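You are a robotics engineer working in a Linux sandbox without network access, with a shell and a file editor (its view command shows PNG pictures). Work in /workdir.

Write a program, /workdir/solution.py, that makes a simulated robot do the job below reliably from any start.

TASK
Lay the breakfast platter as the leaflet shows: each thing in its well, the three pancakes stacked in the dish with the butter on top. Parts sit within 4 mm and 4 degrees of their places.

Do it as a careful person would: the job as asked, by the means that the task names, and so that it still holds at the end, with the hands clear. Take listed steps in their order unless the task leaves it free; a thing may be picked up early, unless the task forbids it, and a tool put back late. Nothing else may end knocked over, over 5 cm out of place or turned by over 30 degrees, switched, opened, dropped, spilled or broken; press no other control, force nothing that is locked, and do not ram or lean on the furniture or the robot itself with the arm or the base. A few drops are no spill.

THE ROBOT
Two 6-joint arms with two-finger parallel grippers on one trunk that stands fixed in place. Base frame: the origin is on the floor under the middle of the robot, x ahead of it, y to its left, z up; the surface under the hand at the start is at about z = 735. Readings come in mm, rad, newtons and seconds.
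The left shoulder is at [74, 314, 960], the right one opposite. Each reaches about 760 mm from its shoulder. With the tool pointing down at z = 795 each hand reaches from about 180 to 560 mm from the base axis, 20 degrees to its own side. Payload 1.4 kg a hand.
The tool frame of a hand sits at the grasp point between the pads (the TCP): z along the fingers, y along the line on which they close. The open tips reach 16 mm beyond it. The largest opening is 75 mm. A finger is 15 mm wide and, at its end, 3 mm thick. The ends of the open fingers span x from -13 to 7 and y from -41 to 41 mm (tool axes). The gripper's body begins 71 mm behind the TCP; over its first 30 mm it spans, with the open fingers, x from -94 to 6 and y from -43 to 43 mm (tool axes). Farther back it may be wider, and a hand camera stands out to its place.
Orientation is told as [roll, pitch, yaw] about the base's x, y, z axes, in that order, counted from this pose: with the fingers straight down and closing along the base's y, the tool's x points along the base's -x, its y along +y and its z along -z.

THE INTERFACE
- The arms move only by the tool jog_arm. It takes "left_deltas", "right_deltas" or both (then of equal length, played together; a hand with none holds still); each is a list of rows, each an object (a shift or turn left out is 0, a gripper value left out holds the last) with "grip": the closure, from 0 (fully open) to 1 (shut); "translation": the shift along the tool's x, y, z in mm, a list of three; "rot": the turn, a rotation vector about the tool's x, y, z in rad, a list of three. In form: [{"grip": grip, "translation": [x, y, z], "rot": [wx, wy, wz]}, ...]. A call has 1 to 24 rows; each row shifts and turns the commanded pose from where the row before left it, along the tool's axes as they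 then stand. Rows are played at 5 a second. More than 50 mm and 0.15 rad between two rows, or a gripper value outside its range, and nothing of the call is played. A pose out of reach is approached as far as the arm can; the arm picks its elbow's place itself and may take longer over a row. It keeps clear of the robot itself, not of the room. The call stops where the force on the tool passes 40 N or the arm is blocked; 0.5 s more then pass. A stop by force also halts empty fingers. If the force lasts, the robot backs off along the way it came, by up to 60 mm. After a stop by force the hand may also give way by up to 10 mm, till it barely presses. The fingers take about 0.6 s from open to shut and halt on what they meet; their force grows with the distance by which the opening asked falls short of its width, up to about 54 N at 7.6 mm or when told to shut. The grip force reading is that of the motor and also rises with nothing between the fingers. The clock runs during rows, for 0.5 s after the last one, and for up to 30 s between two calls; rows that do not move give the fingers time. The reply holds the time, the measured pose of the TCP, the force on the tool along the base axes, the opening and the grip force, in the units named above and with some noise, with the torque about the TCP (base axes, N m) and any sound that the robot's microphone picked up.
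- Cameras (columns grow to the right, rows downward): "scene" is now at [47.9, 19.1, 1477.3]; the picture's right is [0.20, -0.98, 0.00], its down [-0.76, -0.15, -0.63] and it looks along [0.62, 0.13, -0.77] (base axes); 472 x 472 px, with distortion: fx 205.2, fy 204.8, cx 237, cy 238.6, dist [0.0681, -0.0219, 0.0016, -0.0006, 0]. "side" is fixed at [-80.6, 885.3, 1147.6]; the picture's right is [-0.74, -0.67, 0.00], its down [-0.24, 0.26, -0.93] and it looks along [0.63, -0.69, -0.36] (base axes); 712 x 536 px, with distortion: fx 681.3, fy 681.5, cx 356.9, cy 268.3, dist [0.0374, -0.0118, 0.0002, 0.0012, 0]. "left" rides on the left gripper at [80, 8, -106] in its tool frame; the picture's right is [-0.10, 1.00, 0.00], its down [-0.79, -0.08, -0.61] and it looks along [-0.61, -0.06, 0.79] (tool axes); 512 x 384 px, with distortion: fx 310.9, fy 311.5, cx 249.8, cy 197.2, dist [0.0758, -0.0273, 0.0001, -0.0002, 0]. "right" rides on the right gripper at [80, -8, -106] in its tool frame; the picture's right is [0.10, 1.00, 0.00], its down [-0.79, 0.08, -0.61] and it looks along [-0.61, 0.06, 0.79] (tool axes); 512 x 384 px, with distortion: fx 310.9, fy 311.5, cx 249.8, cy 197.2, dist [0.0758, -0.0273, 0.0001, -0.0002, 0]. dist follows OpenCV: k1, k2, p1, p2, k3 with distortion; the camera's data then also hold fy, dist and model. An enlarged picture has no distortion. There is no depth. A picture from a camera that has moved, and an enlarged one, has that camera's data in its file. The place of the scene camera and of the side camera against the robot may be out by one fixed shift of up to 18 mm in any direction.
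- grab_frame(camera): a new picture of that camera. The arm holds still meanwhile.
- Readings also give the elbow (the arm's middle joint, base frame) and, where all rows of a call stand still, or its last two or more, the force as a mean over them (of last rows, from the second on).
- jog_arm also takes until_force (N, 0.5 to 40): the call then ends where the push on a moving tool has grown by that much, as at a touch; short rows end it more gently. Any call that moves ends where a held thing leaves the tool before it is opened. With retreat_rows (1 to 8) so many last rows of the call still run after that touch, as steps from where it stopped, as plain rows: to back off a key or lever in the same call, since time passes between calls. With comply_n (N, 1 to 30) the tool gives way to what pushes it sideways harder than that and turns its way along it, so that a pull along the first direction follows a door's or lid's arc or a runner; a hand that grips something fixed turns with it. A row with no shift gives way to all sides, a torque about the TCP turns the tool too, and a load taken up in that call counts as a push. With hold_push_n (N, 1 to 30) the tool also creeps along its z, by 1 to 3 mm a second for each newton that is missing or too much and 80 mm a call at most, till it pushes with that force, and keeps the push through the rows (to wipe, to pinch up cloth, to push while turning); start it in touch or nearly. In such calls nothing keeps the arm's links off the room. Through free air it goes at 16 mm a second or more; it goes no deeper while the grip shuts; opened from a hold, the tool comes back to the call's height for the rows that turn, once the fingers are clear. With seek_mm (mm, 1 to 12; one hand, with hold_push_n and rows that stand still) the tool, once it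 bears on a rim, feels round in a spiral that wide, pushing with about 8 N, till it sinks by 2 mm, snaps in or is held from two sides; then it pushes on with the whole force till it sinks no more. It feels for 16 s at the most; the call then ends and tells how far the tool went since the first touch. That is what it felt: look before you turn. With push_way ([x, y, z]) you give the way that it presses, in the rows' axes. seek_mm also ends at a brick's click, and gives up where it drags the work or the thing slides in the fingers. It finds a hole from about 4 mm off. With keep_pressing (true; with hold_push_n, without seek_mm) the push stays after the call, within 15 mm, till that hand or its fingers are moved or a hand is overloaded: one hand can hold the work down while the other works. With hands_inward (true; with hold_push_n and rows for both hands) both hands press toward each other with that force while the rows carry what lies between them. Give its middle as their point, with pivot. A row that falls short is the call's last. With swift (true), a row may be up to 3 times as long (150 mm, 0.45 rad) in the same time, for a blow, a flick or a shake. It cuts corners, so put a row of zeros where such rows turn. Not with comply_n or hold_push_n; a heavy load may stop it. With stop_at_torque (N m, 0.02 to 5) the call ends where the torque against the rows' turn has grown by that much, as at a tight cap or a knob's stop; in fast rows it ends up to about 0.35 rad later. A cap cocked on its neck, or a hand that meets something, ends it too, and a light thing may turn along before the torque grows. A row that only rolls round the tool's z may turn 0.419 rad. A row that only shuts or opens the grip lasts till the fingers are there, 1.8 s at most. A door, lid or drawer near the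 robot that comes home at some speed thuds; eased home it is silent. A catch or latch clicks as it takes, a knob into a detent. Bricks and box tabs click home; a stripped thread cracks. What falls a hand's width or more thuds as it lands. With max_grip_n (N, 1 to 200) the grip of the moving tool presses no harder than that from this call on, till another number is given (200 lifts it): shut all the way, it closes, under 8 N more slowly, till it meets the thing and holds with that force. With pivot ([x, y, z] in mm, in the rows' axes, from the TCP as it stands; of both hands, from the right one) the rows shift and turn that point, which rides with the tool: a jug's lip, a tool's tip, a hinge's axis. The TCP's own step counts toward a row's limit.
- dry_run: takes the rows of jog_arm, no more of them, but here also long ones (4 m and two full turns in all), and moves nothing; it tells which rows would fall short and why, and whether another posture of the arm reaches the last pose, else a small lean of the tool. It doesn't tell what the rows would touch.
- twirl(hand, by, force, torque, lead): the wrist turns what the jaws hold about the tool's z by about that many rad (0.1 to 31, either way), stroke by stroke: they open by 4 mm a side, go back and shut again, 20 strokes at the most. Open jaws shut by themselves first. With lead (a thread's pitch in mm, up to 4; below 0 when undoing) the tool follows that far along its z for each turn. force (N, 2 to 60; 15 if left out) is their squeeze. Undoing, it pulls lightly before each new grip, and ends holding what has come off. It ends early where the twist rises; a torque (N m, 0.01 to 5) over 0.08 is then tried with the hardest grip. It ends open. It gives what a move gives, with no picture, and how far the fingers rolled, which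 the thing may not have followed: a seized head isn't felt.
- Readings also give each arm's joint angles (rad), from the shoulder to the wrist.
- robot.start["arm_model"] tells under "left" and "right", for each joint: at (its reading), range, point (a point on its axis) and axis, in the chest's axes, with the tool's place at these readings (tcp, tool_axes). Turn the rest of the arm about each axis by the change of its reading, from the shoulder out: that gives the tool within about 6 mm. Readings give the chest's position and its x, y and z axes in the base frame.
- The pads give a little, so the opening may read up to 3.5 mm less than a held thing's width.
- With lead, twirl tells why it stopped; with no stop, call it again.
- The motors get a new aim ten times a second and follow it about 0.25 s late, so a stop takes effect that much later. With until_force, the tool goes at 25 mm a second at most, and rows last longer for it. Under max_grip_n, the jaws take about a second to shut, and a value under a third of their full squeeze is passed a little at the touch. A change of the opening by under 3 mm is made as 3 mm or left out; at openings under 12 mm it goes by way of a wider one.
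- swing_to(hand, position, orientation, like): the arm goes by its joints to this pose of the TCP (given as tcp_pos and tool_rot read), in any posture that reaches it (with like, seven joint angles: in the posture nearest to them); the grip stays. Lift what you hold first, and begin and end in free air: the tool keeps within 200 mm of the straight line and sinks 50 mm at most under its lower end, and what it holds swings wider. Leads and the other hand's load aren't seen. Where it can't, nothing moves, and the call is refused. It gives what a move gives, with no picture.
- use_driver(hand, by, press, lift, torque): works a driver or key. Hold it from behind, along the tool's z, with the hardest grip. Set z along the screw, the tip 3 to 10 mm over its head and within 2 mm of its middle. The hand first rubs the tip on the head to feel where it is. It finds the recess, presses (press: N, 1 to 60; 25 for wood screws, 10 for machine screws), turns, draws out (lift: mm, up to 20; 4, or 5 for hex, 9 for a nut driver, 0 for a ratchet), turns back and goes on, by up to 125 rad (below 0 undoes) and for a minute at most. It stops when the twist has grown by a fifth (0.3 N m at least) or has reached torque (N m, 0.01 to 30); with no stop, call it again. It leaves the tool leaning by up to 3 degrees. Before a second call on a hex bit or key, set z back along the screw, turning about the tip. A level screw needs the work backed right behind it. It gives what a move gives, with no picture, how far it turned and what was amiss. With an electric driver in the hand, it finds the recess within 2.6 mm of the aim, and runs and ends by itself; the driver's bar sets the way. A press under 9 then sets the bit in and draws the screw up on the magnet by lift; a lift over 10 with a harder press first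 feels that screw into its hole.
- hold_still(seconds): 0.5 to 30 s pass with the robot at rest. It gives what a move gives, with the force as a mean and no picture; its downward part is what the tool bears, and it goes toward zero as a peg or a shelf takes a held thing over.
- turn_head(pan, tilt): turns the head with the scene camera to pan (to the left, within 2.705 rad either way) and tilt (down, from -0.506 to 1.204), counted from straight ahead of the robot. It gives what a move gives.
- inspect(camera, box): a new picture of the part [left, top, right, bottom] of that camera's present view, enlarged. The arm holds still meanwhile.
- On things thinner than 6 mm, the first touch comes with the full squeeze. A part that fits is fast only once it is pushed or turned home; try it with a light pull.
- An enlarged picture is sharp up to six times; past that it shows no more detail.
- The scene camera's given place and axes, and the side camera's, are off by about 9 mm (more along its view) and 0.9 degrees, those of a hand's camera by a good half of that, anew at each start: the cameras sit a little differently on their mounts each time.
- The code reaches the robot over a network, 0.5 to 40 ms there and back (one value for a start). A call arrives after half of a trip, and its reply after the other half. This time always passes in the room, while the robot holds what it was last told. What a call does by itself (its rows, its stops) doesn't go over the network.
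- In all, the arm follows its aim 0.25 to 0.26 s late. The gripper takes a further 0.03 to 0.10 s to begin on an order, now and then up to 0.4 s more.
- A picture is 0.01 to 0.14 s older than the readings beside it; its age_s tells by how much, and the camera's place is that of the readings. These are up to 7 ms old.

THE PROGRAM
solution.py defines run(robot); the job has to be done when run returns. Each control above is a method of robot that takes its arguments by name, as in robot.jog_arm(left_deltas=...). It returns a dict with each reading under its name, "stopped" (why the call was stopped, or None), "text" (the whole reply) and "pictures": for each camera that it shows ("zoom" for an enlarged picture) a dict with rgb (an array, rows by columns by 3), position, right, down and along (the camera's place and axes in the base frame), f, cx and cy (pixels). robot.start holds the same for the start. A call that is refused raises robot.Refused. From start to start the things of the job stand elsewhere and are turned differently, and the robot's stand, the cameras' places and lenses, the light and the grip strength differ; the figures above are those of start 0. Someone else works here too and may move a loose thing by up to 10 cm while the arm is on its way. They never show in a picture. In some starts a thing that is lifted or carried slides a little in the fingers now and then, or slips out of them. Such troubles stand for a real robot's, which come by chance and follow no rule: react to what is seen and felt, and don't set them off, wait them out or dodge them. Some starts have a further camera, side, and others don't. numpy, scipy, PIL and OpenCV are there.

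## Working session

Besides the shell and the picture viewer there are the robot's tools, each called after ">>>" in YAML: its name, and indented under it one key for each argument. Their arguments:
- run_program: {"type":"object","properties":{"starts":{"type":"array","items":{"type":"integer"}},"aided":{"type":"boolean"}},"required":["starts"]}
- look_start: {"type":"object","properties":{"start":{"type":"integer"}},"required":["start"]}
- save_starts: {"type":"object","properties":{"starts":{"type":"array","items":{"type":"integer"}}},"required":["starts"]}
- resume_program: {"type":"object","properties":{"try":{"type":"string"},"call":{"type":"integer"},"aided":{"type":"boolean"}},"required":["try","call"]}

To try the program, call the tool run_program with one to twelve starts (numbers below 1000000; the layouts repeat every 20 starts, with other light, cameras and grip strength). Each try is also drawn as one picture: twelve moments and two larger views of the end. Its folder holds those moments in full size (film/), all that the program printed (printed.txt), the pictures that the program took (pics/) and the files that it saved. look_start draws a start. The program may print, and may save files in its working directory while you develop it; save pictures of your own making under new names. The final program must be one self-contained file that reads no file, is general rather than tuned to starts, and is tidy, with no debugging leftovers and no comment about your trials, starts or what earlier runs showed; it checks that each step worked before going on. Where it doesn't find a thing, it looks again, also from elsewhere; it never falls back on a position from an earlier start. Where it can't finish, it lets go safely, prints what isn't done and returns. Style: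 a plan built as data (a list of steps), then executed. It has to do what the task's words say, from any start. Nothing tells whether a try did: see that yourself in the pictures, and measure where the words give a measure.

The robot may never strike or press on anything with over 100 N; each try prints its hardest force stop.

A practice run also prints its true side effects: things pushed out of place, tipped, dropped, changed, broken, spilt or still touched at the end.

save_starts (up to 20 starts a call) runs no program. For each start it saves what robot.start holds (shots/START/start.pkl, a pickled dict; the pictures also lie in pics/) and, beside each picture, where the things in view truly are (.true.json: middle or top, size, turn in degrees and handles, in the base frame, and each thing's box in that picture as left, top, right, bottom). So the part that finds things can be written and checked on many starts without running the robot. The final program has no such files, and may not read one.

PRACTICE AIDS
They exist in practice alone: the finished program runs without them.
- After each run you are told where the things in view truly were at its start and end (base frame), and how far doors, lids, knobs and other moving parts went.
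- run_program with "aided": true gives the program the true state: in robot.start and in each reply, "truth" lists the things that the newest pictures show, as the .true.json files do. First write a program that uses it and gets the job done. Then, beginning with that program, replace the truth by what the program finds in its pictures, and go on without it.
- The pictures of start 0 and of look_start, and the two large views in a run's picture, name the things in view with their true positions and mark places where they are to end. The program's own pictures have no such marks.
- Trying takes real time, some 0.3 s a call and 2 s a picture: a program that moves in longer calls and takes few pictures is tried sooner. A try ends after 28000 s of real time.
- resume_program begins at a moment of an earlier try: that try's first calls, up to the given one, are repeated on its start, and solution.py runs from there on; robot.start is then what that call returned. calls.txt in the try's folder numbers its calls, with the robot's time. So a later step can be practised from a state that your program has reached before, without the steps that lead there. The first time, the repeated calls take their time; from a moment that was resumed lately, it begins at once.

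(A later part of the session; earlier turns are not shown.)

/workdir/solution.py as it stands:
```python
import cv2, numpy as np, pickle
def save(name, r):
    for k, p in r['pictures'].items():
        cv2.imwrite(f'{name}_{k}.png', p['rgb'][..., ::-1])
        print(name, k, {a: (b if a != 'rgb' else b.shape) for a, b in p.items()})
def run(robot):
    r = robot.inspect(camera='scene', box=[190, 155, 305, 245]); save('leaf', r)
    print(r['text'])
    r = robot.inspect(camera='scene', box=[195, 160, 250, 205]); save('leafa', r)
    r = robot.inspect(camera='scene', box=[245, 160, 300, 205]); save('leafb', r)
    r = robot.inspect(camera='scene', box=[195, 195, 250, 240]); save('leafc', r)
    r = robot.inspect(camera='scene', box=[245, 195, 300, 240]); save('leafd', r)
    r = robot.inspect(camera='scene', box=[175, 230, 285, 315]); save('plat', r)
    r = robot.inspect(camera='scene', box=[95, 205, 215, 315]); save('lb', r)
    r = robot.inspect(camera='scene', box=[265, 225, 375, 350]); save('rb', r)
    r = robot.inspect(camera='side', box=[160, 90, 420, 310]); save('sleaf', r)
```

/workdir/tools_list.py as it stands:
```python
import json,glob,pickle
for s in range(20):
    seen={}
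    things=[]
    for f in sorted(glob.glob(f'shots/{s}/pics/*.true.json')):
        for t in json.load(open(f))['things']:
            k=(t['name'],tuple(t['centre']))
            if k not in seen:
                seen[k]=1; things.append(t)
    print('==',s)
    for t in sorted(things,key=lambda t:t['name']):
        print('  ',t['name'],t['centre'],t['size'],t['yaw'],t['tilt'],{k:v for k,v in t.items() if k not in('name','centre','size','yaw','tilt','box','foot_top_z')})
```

>>> run_program:
  starts: [0]
  aided: true

```text
start 0: the program ran to its end; ended at 0 s after 9 calls; force stops 0; side effects: none; picture: runs/002_start0/film.png
truly, at the start (base frame, mm): breakfast platter middle [465.0, 125.0, 742.0], turned -90.0 degrees; blue pancake dish middle [618.0, 548.0, 755.0], turned -99.0 degrees; mini pancake middle [324.0, 535.0, 755.0], turned -53.0 degrees; mini pancake middle [404.0, 396.0, 755.0], turned 53.0 degrees; mini pancake middle [305.0, 440.0, 755.0], turned -10.0 degrees; butter cube middle [603.0, 435.0, 750.0], turned 167.0 degrees; white egg cup middle [497.0, 367.0, 762.0], turned 127.0 degrees; boiled egg middle [613.0, 310.0, 755.0], turned 69.0 degrees; blue coffee cup middle [596.0, -161.0, 772.0], turned 1.0 degrees; corked syrup cruet middle [678.0, -250.0, 756.0], turned 97.0 degrees; white jam pot middle [515.0, -293.0, 763.0], turned -93.0 degrees; jam pot lid middle [369.0, -317.0, 756.0], turned -123.0 degrees; rolled red napkin middle [391.0, -112.0, 759.0], turned -93.0 degrees; dessert fork middle [388.0, -172.0, 751.0], turned -91.0 degrees; egg spoon middle [385.0, -228.0, 751.0], turned -95.0 degrees; green prep board middle [449.0, -202.0, 739.0], turned -93.0 degrees
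truly, at the end (base frame, mm): breakfast platter middle [465.0, 125.0, 742.0], turned -90.0 degrees; blue pancake dish middle [618.0, 548.0, 755.0], turned -99.0 degrees; mini pancake middle [324.0, 535.0, 755.0], turned -53.0 degrees; mini pancake middle [404.0, 396.0, 755.0], turned 53.0 degrees; mini pancake middle [305.0, 440.0, 755.0], turned -10.0 degrees; butter cube middle [603.0, 435.0, 750.0], turned 167.0 degrees; white egg cup middle [497.0, 367.0, 762.0], turned 127.0 degrees; boiled egg middle [613.0, 310.0, 755.0], turned 69.0 degrees; blue coffee cup middle [596.0, -161.0, 772.0], turned 1.0 degrees; corked syrup cruet middle [678.0, -250.0, 756.0], turned 97.0 degrees; white jam pot middle [515.0, -293.0, 763.0], turned -93.0 degrees; jam pot lid middle [369.0, -317.0, 756.0], turned -123.0 degrees; rolled red napkin middle [391.0, -112.0, 759.0], turned -93.0 degrees; dessert fork middle [388.0, -172.0, 751.0], turned -91.0 degrees; egg spoon middle [385.0, -228.0, 751.0], turned -95.0 degrees; green prep board middle [449.0, -202.0, 739.0], turned -93.0 degrees
leaf zoom {'position': array([  47.9,   19.1, 1477.3]), 'right': array([ 0.2   , -0.9798,  0.    ]), 'down': array([-0.7588, -0.1549, -0.6326]), 'along': array([ 0.6198,  0.1265, -0.7745]), 'f': 847.0, 'cx': 193.2, 'cy': 394.1, 'age_s': 0.033, 'rgb': (472, 472, 3)}
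4.13 times; it has an f, cx and cy of its own
leafa zoom {'position': array([  47.9,   19.1, 1477.3]), 'right': array([ 0.2   , -0.9798,  0.    ]), 'down': array([-0.7588, -0.1549, -0.6326]), 'along': array([ 0.6198,  0.1265, -0.7745]), 'f': 1767.2, 'cx': 360.2, 'cy': 716.7, 'age_s': 0.053, 'rgb': (472, 472, 3)}
leafb zoom {'position': array([  47.9,   19.1, 1477.3]), 'right': array([ 0.2   , -0.9798,  0.    ]), 'down': array([-0.7588, -0.1549, -0.6326]), 'along': array([ 0.6198,  0.1265, -0.7745]), 'f': 1774.9, 'cx': -69.2, 'cy': 718.5, 'age_s': 0.049, 'rgb': (472, 472, 3)}
leafc zoom {'position': array([  47.9,   19.1, 1477.3]), 'right': array([ 0.2   , -0.9798,  0.    ]), 'down': array([-0.7588, -0.1549, -0.6326]), 'along': array([ 0.6198,  0.1265, -0.7745]), 'f': 1767.2, 'cx': 360.2, 'cy': 417.4, 'age_s': 0.036, 'rgb': (472, 472, 3)}
leafd zoom {'position': array([  47.9,   19.1, 1477.3]), 'right': array([ 0.2   , -0.9798,  0.    ]), 'down': array([-0.7588, -0.1549, -0.6326]), 'along': array([ 0.6198,  0.1265, -0.7745]), 'f': 1772.4, 'cx': -69.1, 'cy': 417.9, 'age_s': 0.042, 'rgb': (472, 472, 3)}
plat zoom {'position': array([  47.9,   19.1, 1477.3]), 'right': array([ 0.2   , -0.9798,  0.    ]), 'down': array([-0.7588, -0.1549, -0.6326]), 'along': array([ 0.6198,  0.1265, -0.7745]), 'f': 884.9, 'cx': 265.6, 'cy': 91.1, 'age_s': 0.029, 'rgb': (472, 472, 3)}
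lb zoom {'position': array([  47.9,   19.1, 1477.3]), 'right': array([ 0.2   , -0.9798,  0.    ]), 'down': array([-0.7588, -0.1549, -0.6326]), 'along': array([ 0.6198,  0.1265, -0.7745]), 'f': 832.5, 'cx': 560.2, 'cy': 150.5, 'age_s': 0.025, 'rgb': (472, 472, 3)}
rb zoom {'position': array([  47.9,   19.1, 1477.3]), 'right': array([ 0.2   , -0.9798,  0.    ]), 'down': array([-0.7588, -0.1549, -0.6326]), 'along': array([ 0.6198,  0.1265, -0.7745]), 'f': 788.1, 'cx': -75.8, 'cy': 52.1, 'age_s': 0.045, 'rgb': (472, 472, 3)}
sleaf zoom {'position': array([ -80.6,  885.3, 1147.6]), 'right': array([-0.7379, -0.6749,  0.    ]), 'down': array([-0.2403,  0.2628, -0.9344]), 'along': array([ 0.6307, -0.6895, -0.3561]), 'f': 1672.6, 'cx': 519.7, 'cy': 436.4, 'age_s': 0.052, 'rgb': (539, 712, 3)}
```

```bash
cd /workdir; ls -R runs/002_start0 | head -60; cd runs/002_start0; cat calls.txt; python3 -c "
import cv2,numpy as np,glob
import os
d='.' if os.path.exists('leafa_zoom.png') else 'files'
g=lambda n:cv2.imread(glob.glob(f'**/{n}_zoom.png',recursive=True)[0])
im=np.vstack([np.hstack([g('leafa'),g('leafb')]),np.hstack([g('leafc'),g('leafd')])])
cv2.imwrite('/workdir/pics/leaf.png',cv2.resize(im,None,fx=1.5,fy=1.5,interpolation=cv2.INTER_CUBIC))
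cv2.imwrite('/workdir/pics/z3.png',np.hstack([g('lb'),g('plat'),g('rb')]))
"
```

```text
runs/002_start0:
calls.txt
film
film.png
lb_zoom.png
leaf_zoom.png
leafa_zoom.png
leafb_zoom.png
leafc_zoom.png
leafd_zoom.png
pics
plat_zoom.png
printed.txt
rb_zoom.png
sleaf_zoom.png
solution.py

runs/002_start0/film:
00_0s.png
01_0s.png
02_0s.png
03_0s.png
04_0s.png
05_0s.png
06_0s.png
07_0s.png
08_0s.png
09_0s.png
10_0s.png
11_0s.png

runs/002_start0/pics:
000_left.json
000_left.png
000_right.json
000_right.png
000_scene.json
000_scene.png
000_side.json
000_side.png
001_zoom.json
001_zoom.png
002_zoom.json
002_zoom.png
003_zoom.json
003_zoom.png
004_zoom.json
004_zoom.png
005_zoom.json
005_zoom.png
006_zoom.json
006_zoom.png
007_zoom.json
007_zoom.png
008_zoom.json
008_zoom.png
009_zoom.json
009_zoom.png
1 0.1 s inspect
2 0.1 s inspect
3 0.1 s inspect
4 0.1 s inspect
5 0.2 s inspect
6 0.2 s inspect
7 0.2 s inspect
8 0.2 s inspect
9 0.3 s inspect
```

View /workdir/pics/leaf.png

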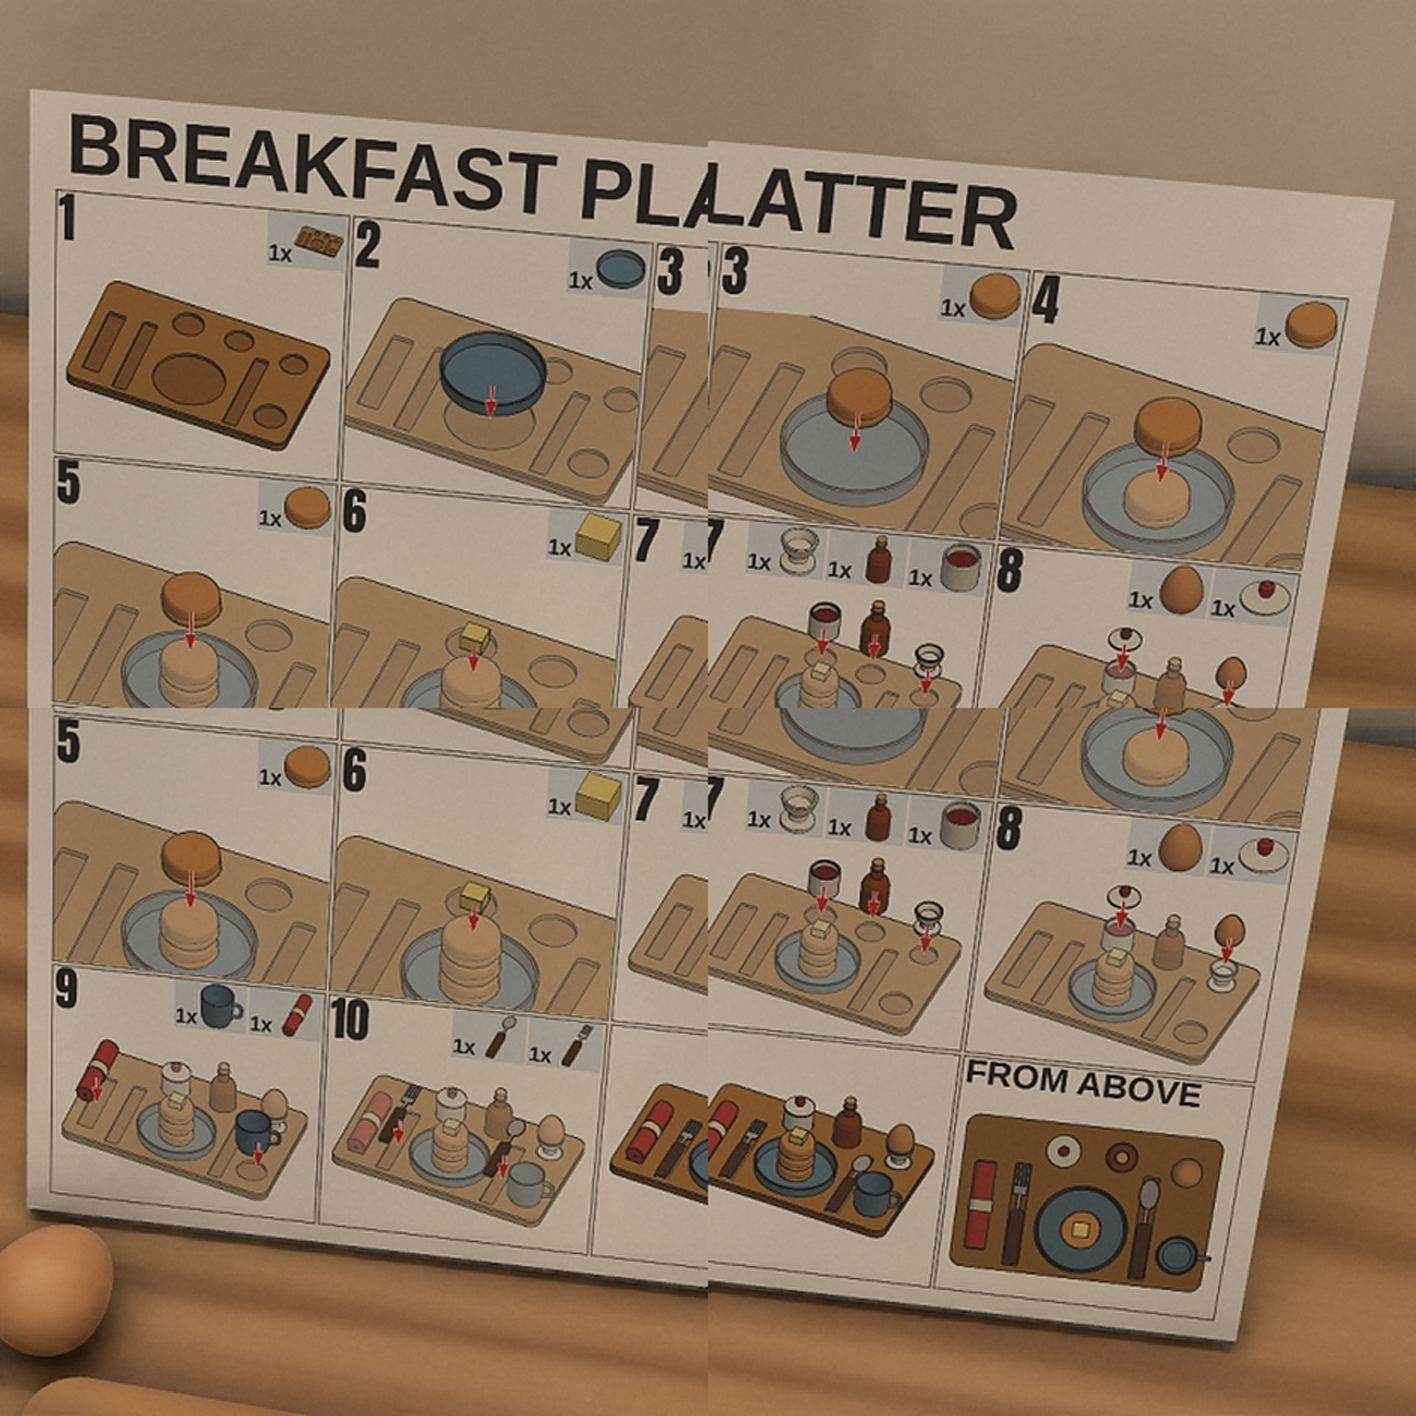

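View /workdir/pics/z3.png

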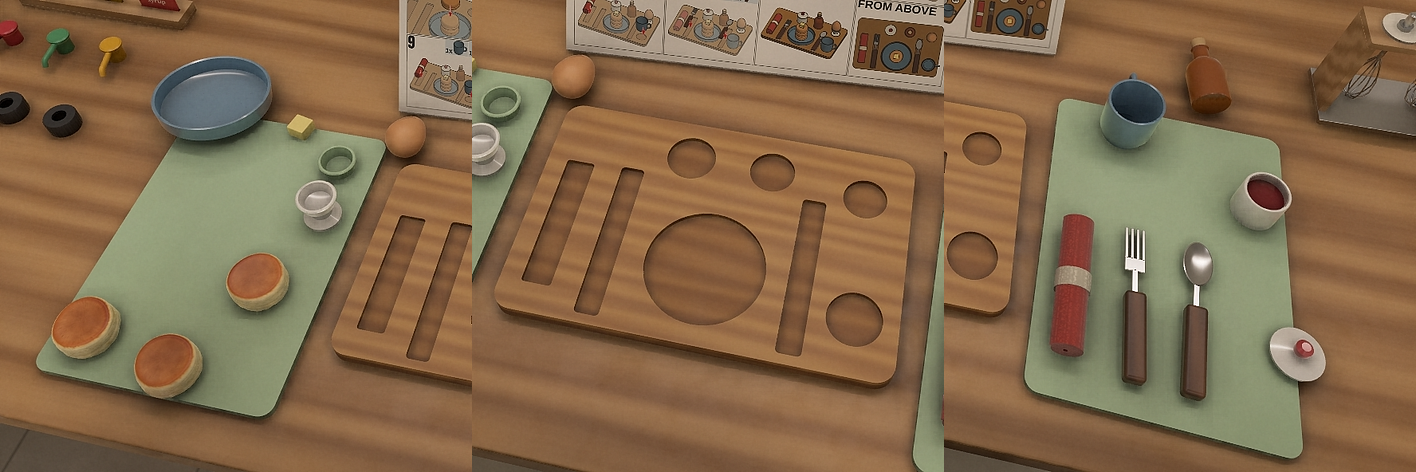

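View /workdir/runs/002_start0/film.png

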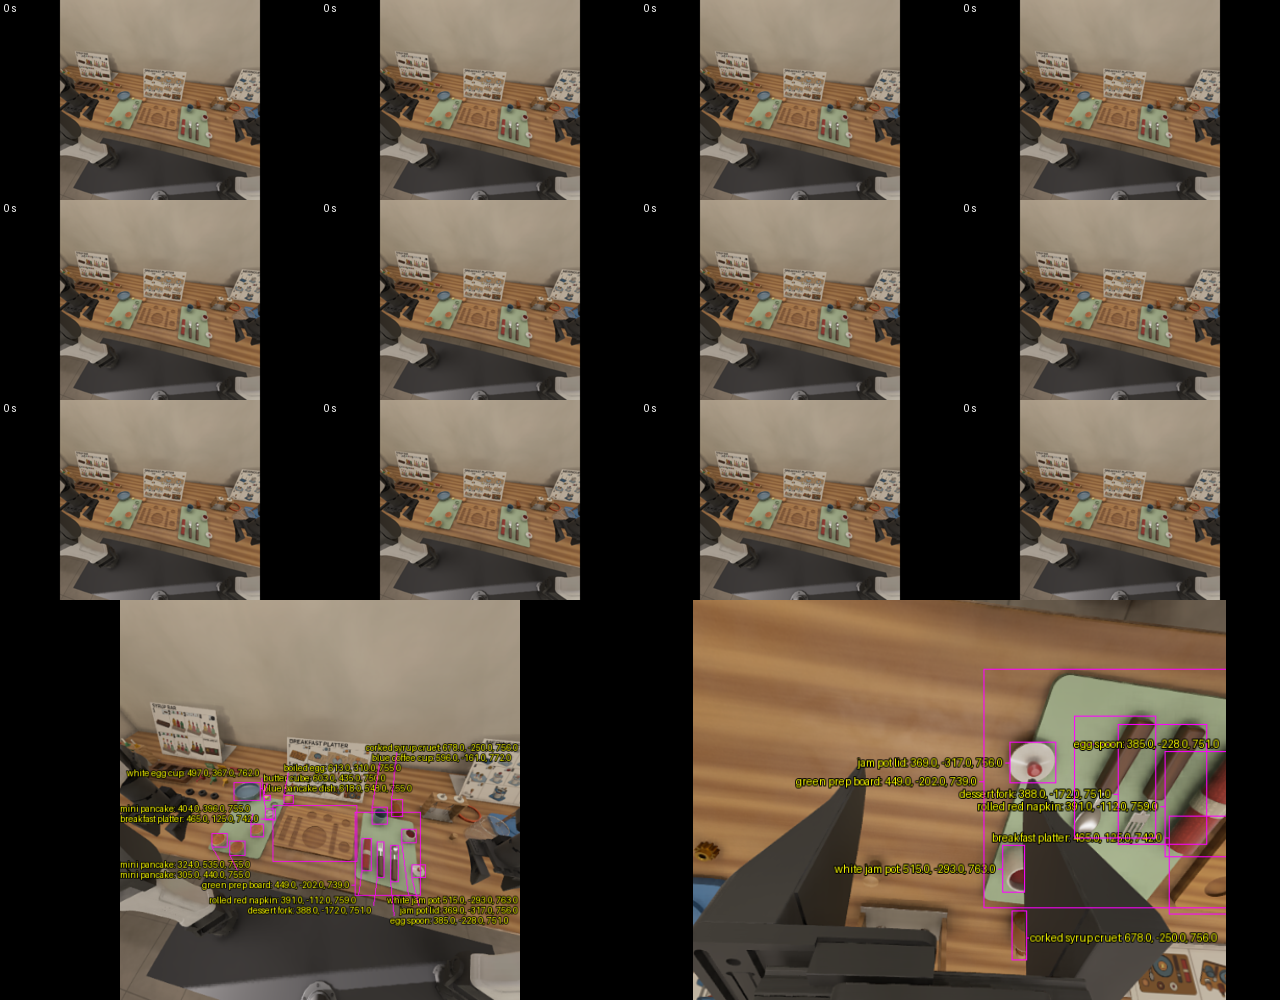

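```bash
cd /workdir; mkdir -p dev; mv tools_list.py dev/; cat > dev/truth.py <<'E'
import json,glob,pickle,numpy as np
SHORT={'blue coffee cup':'cup','blue pancake dish':'dish','boiled egg':'egg','breakfast platter':'platter','butter cube':'butter','corked syrup cruet':'cruet','dessert fork':'fork','egg spoon':'spoon','jam pot lid':'lid','mini pancake':'pancake','rolled red napkin':'napkin','white egg cup':'eggcup','white jam pot':'pot','green prep board':'board'}
def things(s):
    seen={}; out=[]
    for f in sorted(glob.glob(f'/workdir/shots/{s}/pics/*.true.json')):
        for t in json.load(open(f))['things']:
            k=(t['name'],tuple(t['centre']))
            if k not in seen:
                seen[k]=1; t['short']=SHORT.get(t['name'],t['name']); out.append(t)
    return out
E
cd dev; python3 -c "
from truth import *
T={s:things(s) for s in range(20)}
for n in ['platter','board','dish','pancake','butter','eggcup','egg','cup','cruet','pot','lid','napkin','fork','spoon']:
    print('==',n)
    o=[]
    for s in range(20):
        for t in T[s]:
            if t['short']==n:
                c=t['centre']; sh=300 if n in('dish','pancake','butter','eggcup','egg') else -300
                r=np.hypot(c[0]-60,c[1]-sh)
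                if n=='pancake' and t['tilt']==0 and 200<r<480: continue
                o.append('%d:(%d,%d,%d)r%d y%d t%d'%(s,*c,r,t['yaw'],t['tilt']))
    print(' | '.join(o))
print({(t['name'],tuple(t['size'])) for s in T for t in T[s]})
for s in range(20):
    d=pickle.load(open(f'../shots/{s}/start.pkl','rb'))
    print(s,d['left_tcp_pos'],d['right_tcp_pos'],d['head pan, tilt'],list(d['pictures']),d['pictures']['scene']['position'],d['pictures']['scene']['f'],d['pictures']['left']['f'])
"
```

```text
== platter
0:(465,125,742)r587 y-90 t0 | 1:(415,25,742)r481 y-90 t0 | 2:(413,66,742)r508 y-90 t0 | 3:(465,75,742)r551 y-90 t0 | 4:(365,75,742)r483 y-90 t0 | 5:(515,25,742)r559 y-90 t0 | 6:(465,-25,742)r489 y-90 t0 | 7:(365,75,742)r483 y-90 t0 | 8:(465,75,742)r551 y-90 t0 | 9:(406,-32,742)r437 y-91 t0 | 10:(365,-25,742)r410 y-90 t0 | 11:(469,119,742)r585 y-88 t0 | 12:(365,-25,742)r410 y-90 t0 | 13:(515,75,742)r589 y-90 t0 | 14:(365,25,742)r445 y-90 t0 | 15:(353,-29,742)r399 y-92 t0 | 16:(470,-79,742)r465 y-90 t0 | 17:(446,74,742)r537 y-90 t0 | 18:(422,-23,742)r455 y-89 t0 | 19:(420,28,742)r487 y-91 t0
== board
0:(449,-202,739)r401 y-93 t0 | 1:(400,-296,739)r340 y-92 t0 | 2:(395,403,746)r778 y-90 t0 | 4:(338,-259,739)r281 y-87 t0 | 5:(488,-300,739)r428 y-89 t0 | 6:(448,303,746)r717 y-93 t0 | 9:(397,-352,739)r340 y-91 t0 | 10:(339,-354,739)r284 y-94 t0 | 11:(505,449,746)r871 y-90 t0 | 13:(495,403,746)r826 y-90 t0 | 14:(345,355,746)r714 y-90 t0 | 15:(341,-360,739)r287 y-92 t0 | 17:(445,-253,739)r387 y-90 t0 | 18:(395,-360,739)r340 y-88 t0 | 19:(395,353,746)r733 y-90 t0
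== dish
0:(618,548,755)r610 y-99 t8 | 1:(497,385,756)r445 y-48 t0 | 2:(489,510,756)r477 y67 t0 | 3:(562,459,756)r526 y156 t0 | 4:(433,445,756)r400 y-90 t0 | 5:(644,439,756)r600 y-55 t0 | 6:(601,408,756)r551 y72 t0 | 7:(459,502,756)r447 y63 t0 | 8:(587,493,756)r561 y103 t0 | 9:(480,434,755)r440 y-152 t7 | 10:(488,358,756)r431 y127 t0 | 11:(666,501,756)r638 y-176 t0 | 12:(497,368,756)r442 y121 t0 | 13:(666,456,756)r625 y16 t8 | 14:(459,418,756)r416 y-29 t0 | 15:(471,422,756)r428 y-134 t8 | 16:(516,339,756)r457 y-90 t0 | 17:(598,478,756)r566 y-105 t0 | 18:(531,354,756)r474 y-99 t0 | 19:(532,440,756)r492 y-38 t0
== pancake
1:(261,487,754)r274 y-85 t20 | 4:(198,413,755)r178 y-3 t0 | 5:(567,245,755)r509 y-91 t0 | 10:(215,347,755)r161 y-34 t0 | 11:(520,567,755)r531 y-50 t0 | 11:(428,576,753)r460 y-137 t17 | 12:(216,313,755)r156 y-178 t0 | 14:(252,318,755)r192 y63 t0 | 14:(196,431,755)r188 y103 t0 | 15:(195,197,755)r169 y88 t0 | 17:(423,533,754)r431 y-79 t20 | 17:(314,531,754)r343 y45 t19 | 18:(287,435,753)r264 y163 t15
== butter
0:(603,435,750)r559 y167 t0 | 1:(246,271,750)r188 y105 t0 | 2:(270,368,750)r220 y-80 t0 | 3:(270,347,747)r215 y-100 t26 | 4:(195,308,750)r135 y-170 t0 | 5:(321,398,747)r278 y91 t28 | 6:(485,366,750)r430 y164 t0 | 7:(183,286,747)r123 y-173 t21 | 8:(271,311,747)r211 y1 t27 | 9:(251,203,750)r214 y-27 t0 | 10:(211,257,750)r157 y-27 t0 | 11:(361,546,750)r388 y29 t0 | 12:(232,435,747)r218 y166 t27 | 13:(463,531,747)r464 y-90 t32 | 14:(200,250,750)r148 y-172 t0 | 15:(235,428,749)r216 y44 t28 | 16:(299,222,750)r251 y-79 t0 | 17:(308,347,750)r252 y9 t0 | 18:(246,198,750)r212 y-159 t0 | 19:(246,325,750)r187 y132 t0
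== eggcup
0:(497,367,762)r442 y127 t0 | 1:(431,250,762)r374 y62 t0 | 2:(458,344,762)r400 y-178 t0 | 3:(501,301,762)r441 y-13 t0 | 4:(380,305,762)r320 y-102 t0 | 5:(484,250,762)r426 y180 t0 | 6:(476,217,762)r424 y-93 t0 | 7:(387,323,762)r327 y-90 t0 | 8:(437,307,762)r377 y-130 t0 | 9:(535,195,762)r486 y-97 t0 | 10:(380,222,762)r329 y-92 t0 | 11:(438,350,762)r381 y40 t0 | 12:(418,232,762)r364 y173 t0 | 13:(514,365,762)r458 y17 t0 | 14:(377,270,762)r318 y-90 t0 | 15:(387,281,762)r327 y37 t0 | 16:(408,164,762)r373 y84 t0 | 17:(503,348,762)r445 y175 t0 | 18:(395,198,762)r350 y85 t0 | 19:(271,257,762)r215 y-72 t0
== egg
0:(613,310,755)r553 y69 t100 | 1:(340,221,763)r290 y46 t42 | 2:(580,197,755)r530 y-79 t109 | 3:(296,266,755)r238 y-94 t98 | 4:(299,272,767)r240 y45 t5 | 5:(375,215,762)r326 y-36 t0 | 6:(562,219,774)r508 y-93 t0 | 7:(486,265,758)r427 y165 t71 | 8:(327,244,762)r272 y-114 t0 | 9:(436,276,770)r376 y-176 t0 | 10:(436,192,770)r391 y-1 t0 | 11:(565,384,770)r511 y139 t0 | 12:(494,186,770)r448 y21 t0 | 13:(652,206,754)r599 y25 t109 | 14:(537,235,755)r481 y110 t108 | 15:(275,174,767)r249 y-107 t30 | 16:(592,110,756)r564 y-148 t85 | 17:(605,244,755)r547 y34 t98 | 18:(402,124,772)r384 y71 t8 | 19:(513,275,774)r453 y-90 t0
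== cup
0:(596,-161,772)r553 y1 t0 | 1:(515,-236,772)r459 y-122 t0 | 2:(511,-196,772)r462 y175 t0 | 3:(557,-186,772)r509 y-117 t0 | 4:(454,-164,772)r416 y-21 t0 | 5:(615,-246,772)r557 y-157 t0 | 6:(600,-291,772)r540 y16 t0 | 7:(472,-213,772)r421 y-85 t0 | 8:(574,-162,772)r532 y-85 t0 | 9:(511,-291,772)r451 y-121 t0 | 10:(481,-297,772)r421 y178 t0 | 11:(616,-165,772)r572 y172 t0 | 12:(456,-288,772)r396 y-120 t0 | 13:(601,-186,772)r552 y-117 t0 | 14:(466,-245,772)r409 y-122 t0 | 15:(456,-301,772)r396 y-122 t0 | 16:(555,-346,772)r497 y99 t0 | 17:(591,-203,772)r539 y-174 t0 | 18:(525,-287,772)r465 y165 t0 | 19:(508,-240,772)r452 y-120 t0
== cruet
0:(678,-250,756)r620 y97 t90 | 1:(390,-387,788)r341 y31 t0 | 2:(469,-281,788)r409 y-21 t0 | 3:(499,-284,788)r439 y-177 t0 | 4:(580,-318,756)r520 y-79 t90 | 5:(718,-431,756)r670 y91 t90 | 6:(567,-373,788)r512 y-90 t0 | 7:(446,-371,788)r392 y130 t0 | 8:(569,-308,788)r509 y-5 t0 | 9:(626,-416,756)r577 y-89 t90 | 10:(470,-443,788)r434 y-144 t0 | 11:(643,-276,788)r583 y21 t0 | 12:(428,-468,788)r404 y140 t0 | 13:(397,-347,788)r340 y85 t0 | 14:(342,-417,788)r305 y111 t0 | 15:(570,-398,756)r519 y-96 t90 | 16:(407,-499,788)r400 y87 t0 | 17:(604,-342,788)r545 y53 t0 | 18:(518,-375,788)r464 y-88 t0 | 19:(622,-385,756)r568 y92 t90
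== pot
0:(515,-293,763)r455 y-93 t0 | 1:(547,-414,763)r500 y-60 t0 | 2:(542,-358,763)r485 y86 t0 | 3:(591,-350,763)r533 y-43 t0 | 4:(404,-386,761)r354 y-141 t18 | 5:(551,-341,763)r492 y-140 t0 | 6:(546,-450,763)r508 y120 t0 | 7:(410,-297,763)r350 y-180 t0 | 8:(503,-383,760)r450 y-145 t16 | 9:(488,-394,763)r438 y174 t0 | 10:(381,-488,760)r372 y6 t17 | 11:(565,-315,763)r505 y-75 t0 | 12:(241,-479,762)r254 y32 t24 | 13:(671,-367,760)r614 y-15 t15 | 14:(463,-424,763)r421 y-157 t0 | 15:(426,-420,763)r385 y-175 t0 | 16:(594,-451,763)r554 y7 t0 | 17:(508,-262,763)r449 y81 t0 | 18:(496,-485,761)r473 y-39 t19 | 19:(456,-329,763)r397 y-82 t0
== lid
0:(369,-317,756)r309 y-123 t0 | 1:(322,-392,756)r277 y85 t0 | 2:(304,-361,756)r251 y-66 t0 | 3:(363,-361,756)r309 y126 t0 | 4:(309,-307,756)r249 y40 t0 | 5:(447,-412,756)r402 y-11 t0 | 6:(393,-454,756)r366 y-25 t0 | 7:(342,-377,755)r292 y-116 t27 | 8:(391,-376,754)r339 y-164 t22 | 9:(399,-456,756)r373 y157 t0 | 10:(314,-438,756)r289 y-94 t0 | 11:(394,-317,756)r334 y-85 t0 | 12:(319,-466,756)r307 y149 t0 | 13:(494,-362,756)r438 y20 t0 | 14:(244,-415,756)r216 y-1 t0 | 15:(227,-457,756)r229 y-113 t0 | 16:(582,-527,756)r569 y21 t0 | 17:(418,-370,756)r364 y-60 t0 | 18:(359,-454,756)r336 y37 t0 | 19:(339,-436,753)r310 y-42 t18
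== napkin
0:(391,-112,759)r380 y-93 t0 | 1:(341,-206,759)r296 y-92 t0 | 2:(297,-175,759)r267 y-94 t0 | 3:(381,-170,759)r346 y-87 t0 | 4:(306,-175,759)r275 y-98 t0 | 5:(425,-213,759)r375 y-89 t0 | 6:(399,-242,759)r343 y92 t0 | 7:(344,-157,759)r317 y76 t0 | 8:(371,-158,759)r341 y-92 t0 | 9:(336,-263,759)r278 y-91 t0 | 10:(290,-250,759)r235 y95 t0 | 11:(429,-118,759)r411 y-93 t0 | 12:(329,-270,759)r270 y-92 t0 | 13:(425,-170,759)r387 y-87 t0 | 14:(319,-211,759)r273 y89 t0 | 15:(282,-270,759)r224 y-92 t0 | 16:(392,-313,759)r332 y-93 t0 | 17:(383,-165,759)r350 y-90 t0 | 18:(330,-274,759)r271 y-88 t0 | 19:(367,-201,759)r322 y81 t0
== fork
0:(388,-172,751)r352 y-91 t0 | 1:(339,-266,751)r281 y-90 t0 | 2:(327,-227,751)r276 y-88 t0 | 3:(384,-230,751)r331 y-85 t0 | 4:(274,-234,751)r223 y-85 t0 | 5:(456,-270,751)r397 y78 t0 | 6:(429,-299,751)r369 y87 t0 | 7:(291,-221,751)r244 y-91 t0 | 8:(369,-218,751)r319 y-90 t0 | 9:(335,-323,751)r275 y-89 t0 | 10:(279,-322,751)r220 y-92 t0 | 11:(426,-178,751)r385 y-91 t0 | 12:(281,-324,751)r222 y-88 t0 | 13:(428,-230,751)r374 y-85 t0 | 14:(320,-281,751)r260 y-88 t0 | 15:(280,-330,751)r222 y-90 t0 | 16:(389,-373,751)r337 y-91 t0 | 17:(383,-225,751)r331 y-88 t0 | 18:(332,-334,751)r274 y-86 t0 | 19:(333,-275,751)r274 y-88 t0
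== spoon
0:(385,-228,751)r332 y-95 t0 | 1:(337,-322,751)r277 y-94 t0 | 2:(327,-283,751)r267 y-92 t0 | 3:(386,-286,751)r326 y-89 t0 | 4:(211,-399,751)r180 y176 t0 | 5:(340,-364,751)r287 y173 t0 | 6:(383,-381,751)r333 y-92 t0 | 7:(238,-319,751)r179 y24 t0 | 8:(367,-274,751)r308 y-94 t0 | 9:(334,-379,751)r285 y-93 t0 | 10:(186,-468,751)r210 y-178 t0 | 11:(423,-234,751)r368 y-95 t0 | 12:(281,-380,751)r235 y-92 t0 | 13:(430,-286,751)r370 y-89 t0 | 14:(287,-330,751)r228 y-94 t0 | 15:(278,-386,751)r234 y-94 t0 | 16:(385,-429,751)r349 y-95 t0 | 17:(383,-281,751)r323 y-92 t0 | 18:(334,-390,751)r288 y-90 t0 | 19:(333,-331,751)r274 y-92 t0
{('white jam pot', (46.0, 46.0, 40.0)), ('dessert fork', (20.0, 152.0, 16.0)), ('wooden crank knob', (25.0, 25.0, 36.0)), ('butter cube', (22.0, 22.0, 15.0)), ('corked syrup cruet', (42.0, 42.0, 90.0)), ('green prep board', (240.0, 330.0, 22.0)), ('blue coffee cup', (79.0, 59.0, 59.0)), ('mini pancake', (55.0, 55.0, 24.0)), ('breakfast platter', (360.0, 230.0, 15.0)), ('green prep board', (240.0, 330.0, 8.0)), ('pump collar', (37.0, 37.0, 18.0)), ('boiled egg', (43.0, 43.0, 54.0)), ('egg spoon', (28.0, 152.0, 16.0)), ('rolled red napkin', (32.0, 130.0, 32.0)), ('white egg cup', (42.0, 42.0, 38.0)), ('jam pot lid', (48.0, 48.0, 27.0)), ('blue pancake dish', (132.0, 132.0, 27.0))}
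0 [221.9, 502.5, 1014.9] [293.3, -414.6, 947.6] [0.201, 0.887] ['scene', 'right', 'left', 'side'] [  47.9   19.1 1477.3] 205.2 310.9
1 [258.7, 93.4, 1010.8] [352.8, -177.4, 951.2] [0.129, 1.087] ['scene', 'right', 'left', 'side'] [  31.7   10.1 1459.7] 207.1 310.9
2 [284.2, 564.9, 952.7] [262.8, -66.5, 971.1] [0.138, 0.963] ['scene', 'right', 'left', 'side'] [  42.6   12.4 1470.1] 191.5 310.9
3 [295.2, 555.7, 951.9] [352.2, -490.2, 953.7] [0.136, 1.117] ['scene', 'right', 'left', 'side'] [  28.7   10.2 1457.4] 212.4 310.9
4 [321.6, 232.8, 950.1] [316.1, -106.3, 951.4] [0.028, 1.143] ['scene', 'right', 'left', 'side'] [  26.9    2.  1455.5] 223.1 310.9
5 [300.1, 151.0, 975.2] [348.2, -182.8, 950.8] [0.005, 0.974] ['scene', 'right', 'left', 'side'] [4.2700e+01 4.0000e-01 1.4692e+03] 211.7 310.9
6 [319.5, 98.6, 951.1] [310.1, -541.5, 953.5] [-0.086, 1.117] ['scene', 'right', 'left', 'side'] [  29.2   -6.5 1457.5] 198.8 310.9
7 [295.9, 154.8, 999.1] [282.1, -433.3, 949.3] [0.122, 1.038] ['scene', 'right', 'left', 'side'] [  36.3   10.2 1463.7] 206.7 310.9
8 [341.2, 199.0, 950.8] [353.5, -486.0, 953.0] [0.138, 1.196] ['scene', 'right', 'left', 'side'] [  20.9    9.3 1451.8] 199.2 310.9
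9 [256.7, 90.1, 1011.3] [364.4, -211.5, 950.7] [0.024, 1.086] ['scene', 'right', 'left', 'side'] [  32.5    1.9 1459.8] 192.6 310.9
10 [325.2, 80.2, 951.2] [321.8, -227.5, 950.7] [-0.161, 1.134] ['scene', 'right', 'left', 'side'] [  26.7  -11.8 1456.1] 207.5 310.9
11 [316.8, 237.0, 986.7] [293.2, -416.7, 1001.8] [0.204, 0.855] ['scene', 'right', 'left', 'side'] [  50.    19.9 1480.2] 196.1 310.9
12 [356.1, 476.4, 951.2] [335.1, -207.8, 982.4] [-0.054, 0.991] ['scene', 'right', 'left', 'side'] [  41.    -4.7 1467.6] 220.0 310.9
13 [301.6, 553.2, 952.3] [348.0, -493.7, 951.8] [0.079, 0.977] ['scene', 'right', 'left', 'side'] [  42.     6.9 1468.8] 231.3 310.9
14 [258.9, 462.1, 972.7] [318.9, -99.0, 951.1] [0.016, 1.145] ['scene', 'right', 'left', 'side'] [2.6600e+01 1.1000e+00 1.4553e+03] 205.5 310.9
15 [306.3, 127.8, 1008.3] [333.8, -208.8, 984.6] [0.0, 1.087] ['scene', 'right', 'left', 'side'] [  32.4   -0.  1459.7] 205.9 310.9
16 [366.7, 459.4, 953.1] [272.3, -575.0, 951.9] [-0.065, 1.007] ['scene', 'right', 'left', 'side'] [  39.4   -5.5 1466.2] 222.4 310.9
17 [239.8, 484.0, 1012.2] [280.3, -437.7, 948.9] [0.19, 1.154] ['scene', 'right', 'left', 'side'] [  24.5   13.5 1454.7] 215.9 310.9
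18 [321.7, 90.4, 952.3] [328.0, -218.1, 950.6] [-0.023, 1.201] ['scene', 'right', 'left', 'side'] [  21.    -1.5 1451.5] 189.0 310.9
19 [349.4, 187.1, 950.8] [258.2, -77.5, 1011.5] [0.054, 1.084] ['scene', 'right', 'left', 'side'] [  32.6    4.2 1460. ] 212.1 310.9
```

```bash
cd /workdir; cat > dev/kin.py <<'E'
import numpy as np, cv2
from scipy.spatial.transform import Rotation as Rot
DOWN = np.diag([-1., 1., -1.])
def rv(v): return cv2.Rodrigues(np.asarray(v, float))[0]
def logr(R): return Rot.from_matrix(R).as_rotvec()
def rpy2R(r): return Rot.from_euler('xyz', r).as_matrix() @ DOWN
def R2rpy(R): return Rot.from_matrix(R @ DOWN.T).as_euler('xyz')
def T_(R, p):
    T = np.eye(4); T[:3, :3] = R; T[:3, 3] = p; return T
def read(r, h): return T_(rpy2R(r[h + '_tool_rot']), r[h + '_tcp_pos'])
def rows_to(A, B, mm=40, rad=0.12, n=None):
    w = logr(A[:3, :3].T @ B[:3, :3]); d = B[:3, 3] - A[:3, 3]
    n = n or max(1, int(np.ceil(max(np.linalg.norm(d) / mm, np.linalg.norm(w) / rad))))
    out = []; R = A[:3, :3]
    for i in range(n):
        out.append({'translation': list(R.T @ d / n), 'rot': list(w / n)}); R = R @ rv(w / n)
    return out
E
cat > dev/exp1.py <<'E'
import pickle, time
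LOG = []
def call(robot, name, **k):
    t = time.time()
    r = getattr(robot, name)(**k)
    LOG.append((name, k, {a: b for a, b in r.items() if a != 'pictures'}, list(r.get('pictures', {}))))
    print(name, list(r.get('pictures', {})), round(time.time() - t, 2))
    return r
def run(robot):
    h = 'left'
    C = read(robot.start, h)
    def go(B, extra=0, **k):
        nonlocal C
        r = call(robot, 'jog_arm', **{h + '_deltas': rows_to(C, B) + [{}] * extra}, **k)
        C = B
        M = read(r, h)
        print('  cmd', B[:3, 3].round(1), 'err', (M[:3, 3] - B[:3, 3]).round(1), np.degrees(logr(M[:3, :3] @ B[:3, :3].T)).round(2), 'F', r[h + '_contact_force'], r['time'], r['stopped'])
        return r
    r = go(T_(DOWN, [400, 250, 900])); print(r['text'])
    for i in range(3): go(C)
    r = call(robot, 'hold_still', seconds=1.0); print(r['text'])
    for d in [(1,0,0)]*4 + [(-1,0,0)]*8 + [(0,1,0)]*4+ [(0,-1,0)]*8 + [(0,0,-1)]*6 + [(0,0,1)]*8:
        go(T_(DOWN, C[:3, 3] + d))
    r = call(robot, 'dry_run', left_deltas=[{'translation': [-400, 0, 0]}]); print(r)
    r = call(robot, 'grab_frame', camera='left'); print(r['text'], r.keys())
    r = call(robot, 'swing_to', hand='left', position=[420, 200, 880], orientation=[0, -0.4, 0.3]); print(r['text'])
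    r = call(robot, 'turn_head', pan=0, tilt=1.0); print(r['text'])
    pickle.dump(LOG, open('log.pkl', 'wb'))
E
cat dev/kin.py dev/exp1.py > solution.py
```

```text
(no output)
```

>>> run_program:
  starts: [0]

```text
start 0: the program ran to its end; ended at 35 s after 47 calls; force stops 0; side effects: none; picture: runs/003_start0/film.png
truly, at the start (base frame, mm): breakfast platter middle [465.0, 125.0, 742.0], turned -90.0 degrees; blue pancake dish middle [618.0, 548.0, 755.0], turned -99.0 degrees; mini pancake middle [324.0, 535.0, 755.0], turned -53.0 degrees; mini pancake middle [404.0, 396.0, 755.0], turned 53.0 degrees; mini pancake middle [305.0, 440.0, 755.0], turned -10.0 degrees; butter cube middle [603.0, 435.0, 750.0], turned 167.0 degrees; white egg cup middle [497.0, 367.0, 762.0], turned 127.0 degrees; boiled egg middle [613.0, 310.0, 755.0], turned 69.0 degrees; blue coffee cup middle [596.0, -161.0, 772.0], turned 1.0 degrees; corked syrup cruet middle [678.0, -250.0, 756.0], turned 97.0 degrees; white jam pot middle [515.0, -293.0, 763.0], turned -93.0 degrees; jam pot lid middle [369.0, -317.0, 756.0], turned -123.0 degrees; rolled red napkin middle [391.0, -112.0, 759.0], turned -93.0 degrees; dessert fork middle [388.0, -172.0, 751.0], turned -91.0 degrees; egg spoon middle [385.0, -228.0, 751.0], turned -95.0 degrees; green prep board middle [449.0, -202.0, 739.0], turned -93.0 degrees
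truly, at the end (base frame, mm): breakfast platter middle [465.0, 125.0, 742.0], turned -90.0 degrees; blue pancake dish middle [618.0, 548.0, 755.0], turned -99.0 degrees; mini pancake middle [324.0, 535.0, 755.0], turned -53.0 degrees; mini pancake middle [404.0, 396.0, 755.0], turned 53.0 degrees; mini pancake middle [305.0, 440.0, 755.0], turned -10.0 degrees; butter cube middle [603.0, 435.0, 750.0], turned 167.0 degrees; white egg cup middle [497.0, 367.0, 762.0], turned 127.0 degrees; boiled egg middle [613.0, 310.0, 755.0], turned 69.0 degrees; blue coffee cup middle [596.0, -161.0, 772.0], turned 1.0 degrees; corked syrup cruet middle [678.0, -250.0, 756.0], turned 97.0 degrees; white jam pot middle [515.0, -293.0, 763.0], turned -93.0 degrees; jam pot lid middle [369.0, -317.0, 756.0], turned -123.0 degrees; rolled red napkin middle [391.0, -112.0, 759.0], turned -93.0 degrees; dessert fork middle [388.0, -172.0, 751.0], turned -91.0 degrees; egg spoon middle [385.0, -228.0, 751.0], turned -95.0 degrees; green prep board middle [445.0, 453.0, 746.0], turned -90.0 degrees
98.] err [ 0.5  0.9 -0.7] [-0.29  0.12 -0.52] F [2.7, -0.4, 0.8] 29.9 None
jog_arm [] 0.45
  cmd [396. 246. 899.] err [ 0.4  0.8 -1.6] [-0.29  0.12 -0.52] F [0.8, 0.7, -0.1] 30.6 None
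jog_arm [] 0.45
  cmd [396. 246. 900.] err [ 0.3  0.8 -2.6] [-0.29  0.12 -0.52] F [1.2, -0.1, -0.2] 31.3 None
jog_arm [] 0.45
  cmd [396. 246. 901.] err [ 0.1  0.7 -3.5] [-0.29  0.12 -0.52] F [-0.3, -0.1, -0.5] 32.0 None
jog_arm [] 0.47
  cmd [396. 246. 902.] err [ 0.   0.7 -4.6] [-0.29  0.23 -0.52] F [0.1, 0.7, -0.3] 32.7 None
dry_run [] 0.09
{'stopped': None, 'text': 'left hand would fall short: row 1 (row 1: joint 4 at its end (1 is at the shoulder); short by 286.0 mm and 0.0 rad; no clear posture reaches the last pose from here)', 'left hand would fall short': 'row 1 (row 1: joint 4 at its end (1 is at the shoulder); short by 286.0 mm and 0.0 rad; no clear posture reaches the last pose from here)', 'pictures': {}}
grab_frame ['left'] 0.46
taken dict_keys(['stopped', 'text', 'taken', 'pictures'])
swing_to [] 0.62
time: 33.7
left_tcp_pos: [405.3, 200.3, 873.4]
left_tool_rot: [0.03, -0.314, 0.224]
left_contact_force: [4.6, -1.2, 0.3]
left_ft_torque: [-0.04, 0.08, -0.07]
left_opening: 75.0
left_finger_force: 0.0
left_joint angles: [0.305, 0.312, 0.0, 1.883, 0.688, 1.754, 0.51]
left_elbow: [156.1, 269.9, 1211.2]
right_tcp_pos: [293.3, -414.5, 947.6]
right_tool_rot: [0.003, 0.022, -0.014]
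right_contact_force: [0.0, 0.2, -0.5]
right_ft_torque: [-0.02, -0.04, 0.0]
right_opening: 75.0
right_finger_force: 0.2
right_joint angles: [-0.389, 0.136, 0.0, 1.813, 1.215, 1.576, -0.375]
right_elbow: [112.0, -320.8, 1221.9]
chest position: [-0.1, -0.2, 959.8]
chest axes: [[1.0, 0.0, 0.0], [0.0, 1.0, 0.0], [0.0, 0.0, 1.0]]
head pan, tilt: [0.201, 0.887]
turn_head [] 0.89
time: 34.8
left_tcp_pos: [418.1, 198.5, 875.2]
left_tool_rot: [0.009, -0.368, 0.276]
left_contact_force: [3.2, -1.5, 0.3]
left_ft_torque: [-0.03, 0.08, -0.06]
left_opening: 75.0
left_finger_force: 0.1
left_joint angles: [0.307, 0.311, 0.0, 1.885, 0.639, 1.778, 0.552]
left_elbow: [155.9, 269.1, 1210.9]
right_tcp_pos: [293.3, -414.5, 947.5]
right_tool_rot: [0.003, 0.022, -0.014]
right_contact_force: [0.3, -0.2, 0.2]
right_ft_torque: [-0.03, 0.02, 0.01]
right_opening: 75.0
right_finger_force: 0.1
right_joint angles: [-0.389, 0.136, 0.0, 1.813, 1.215, 1.576, -0.375]
right_elbow: [112.0, -320.8, 1221.9]
chest position: [-0.1, -0.2, 959.8]
chest axes: [[1.0, 0.0, 0.0], [0.0, 1.0, 0.0], [0.0, 0.0, 1.0]]
head pan, tilt: [0.0, 0.998]
```

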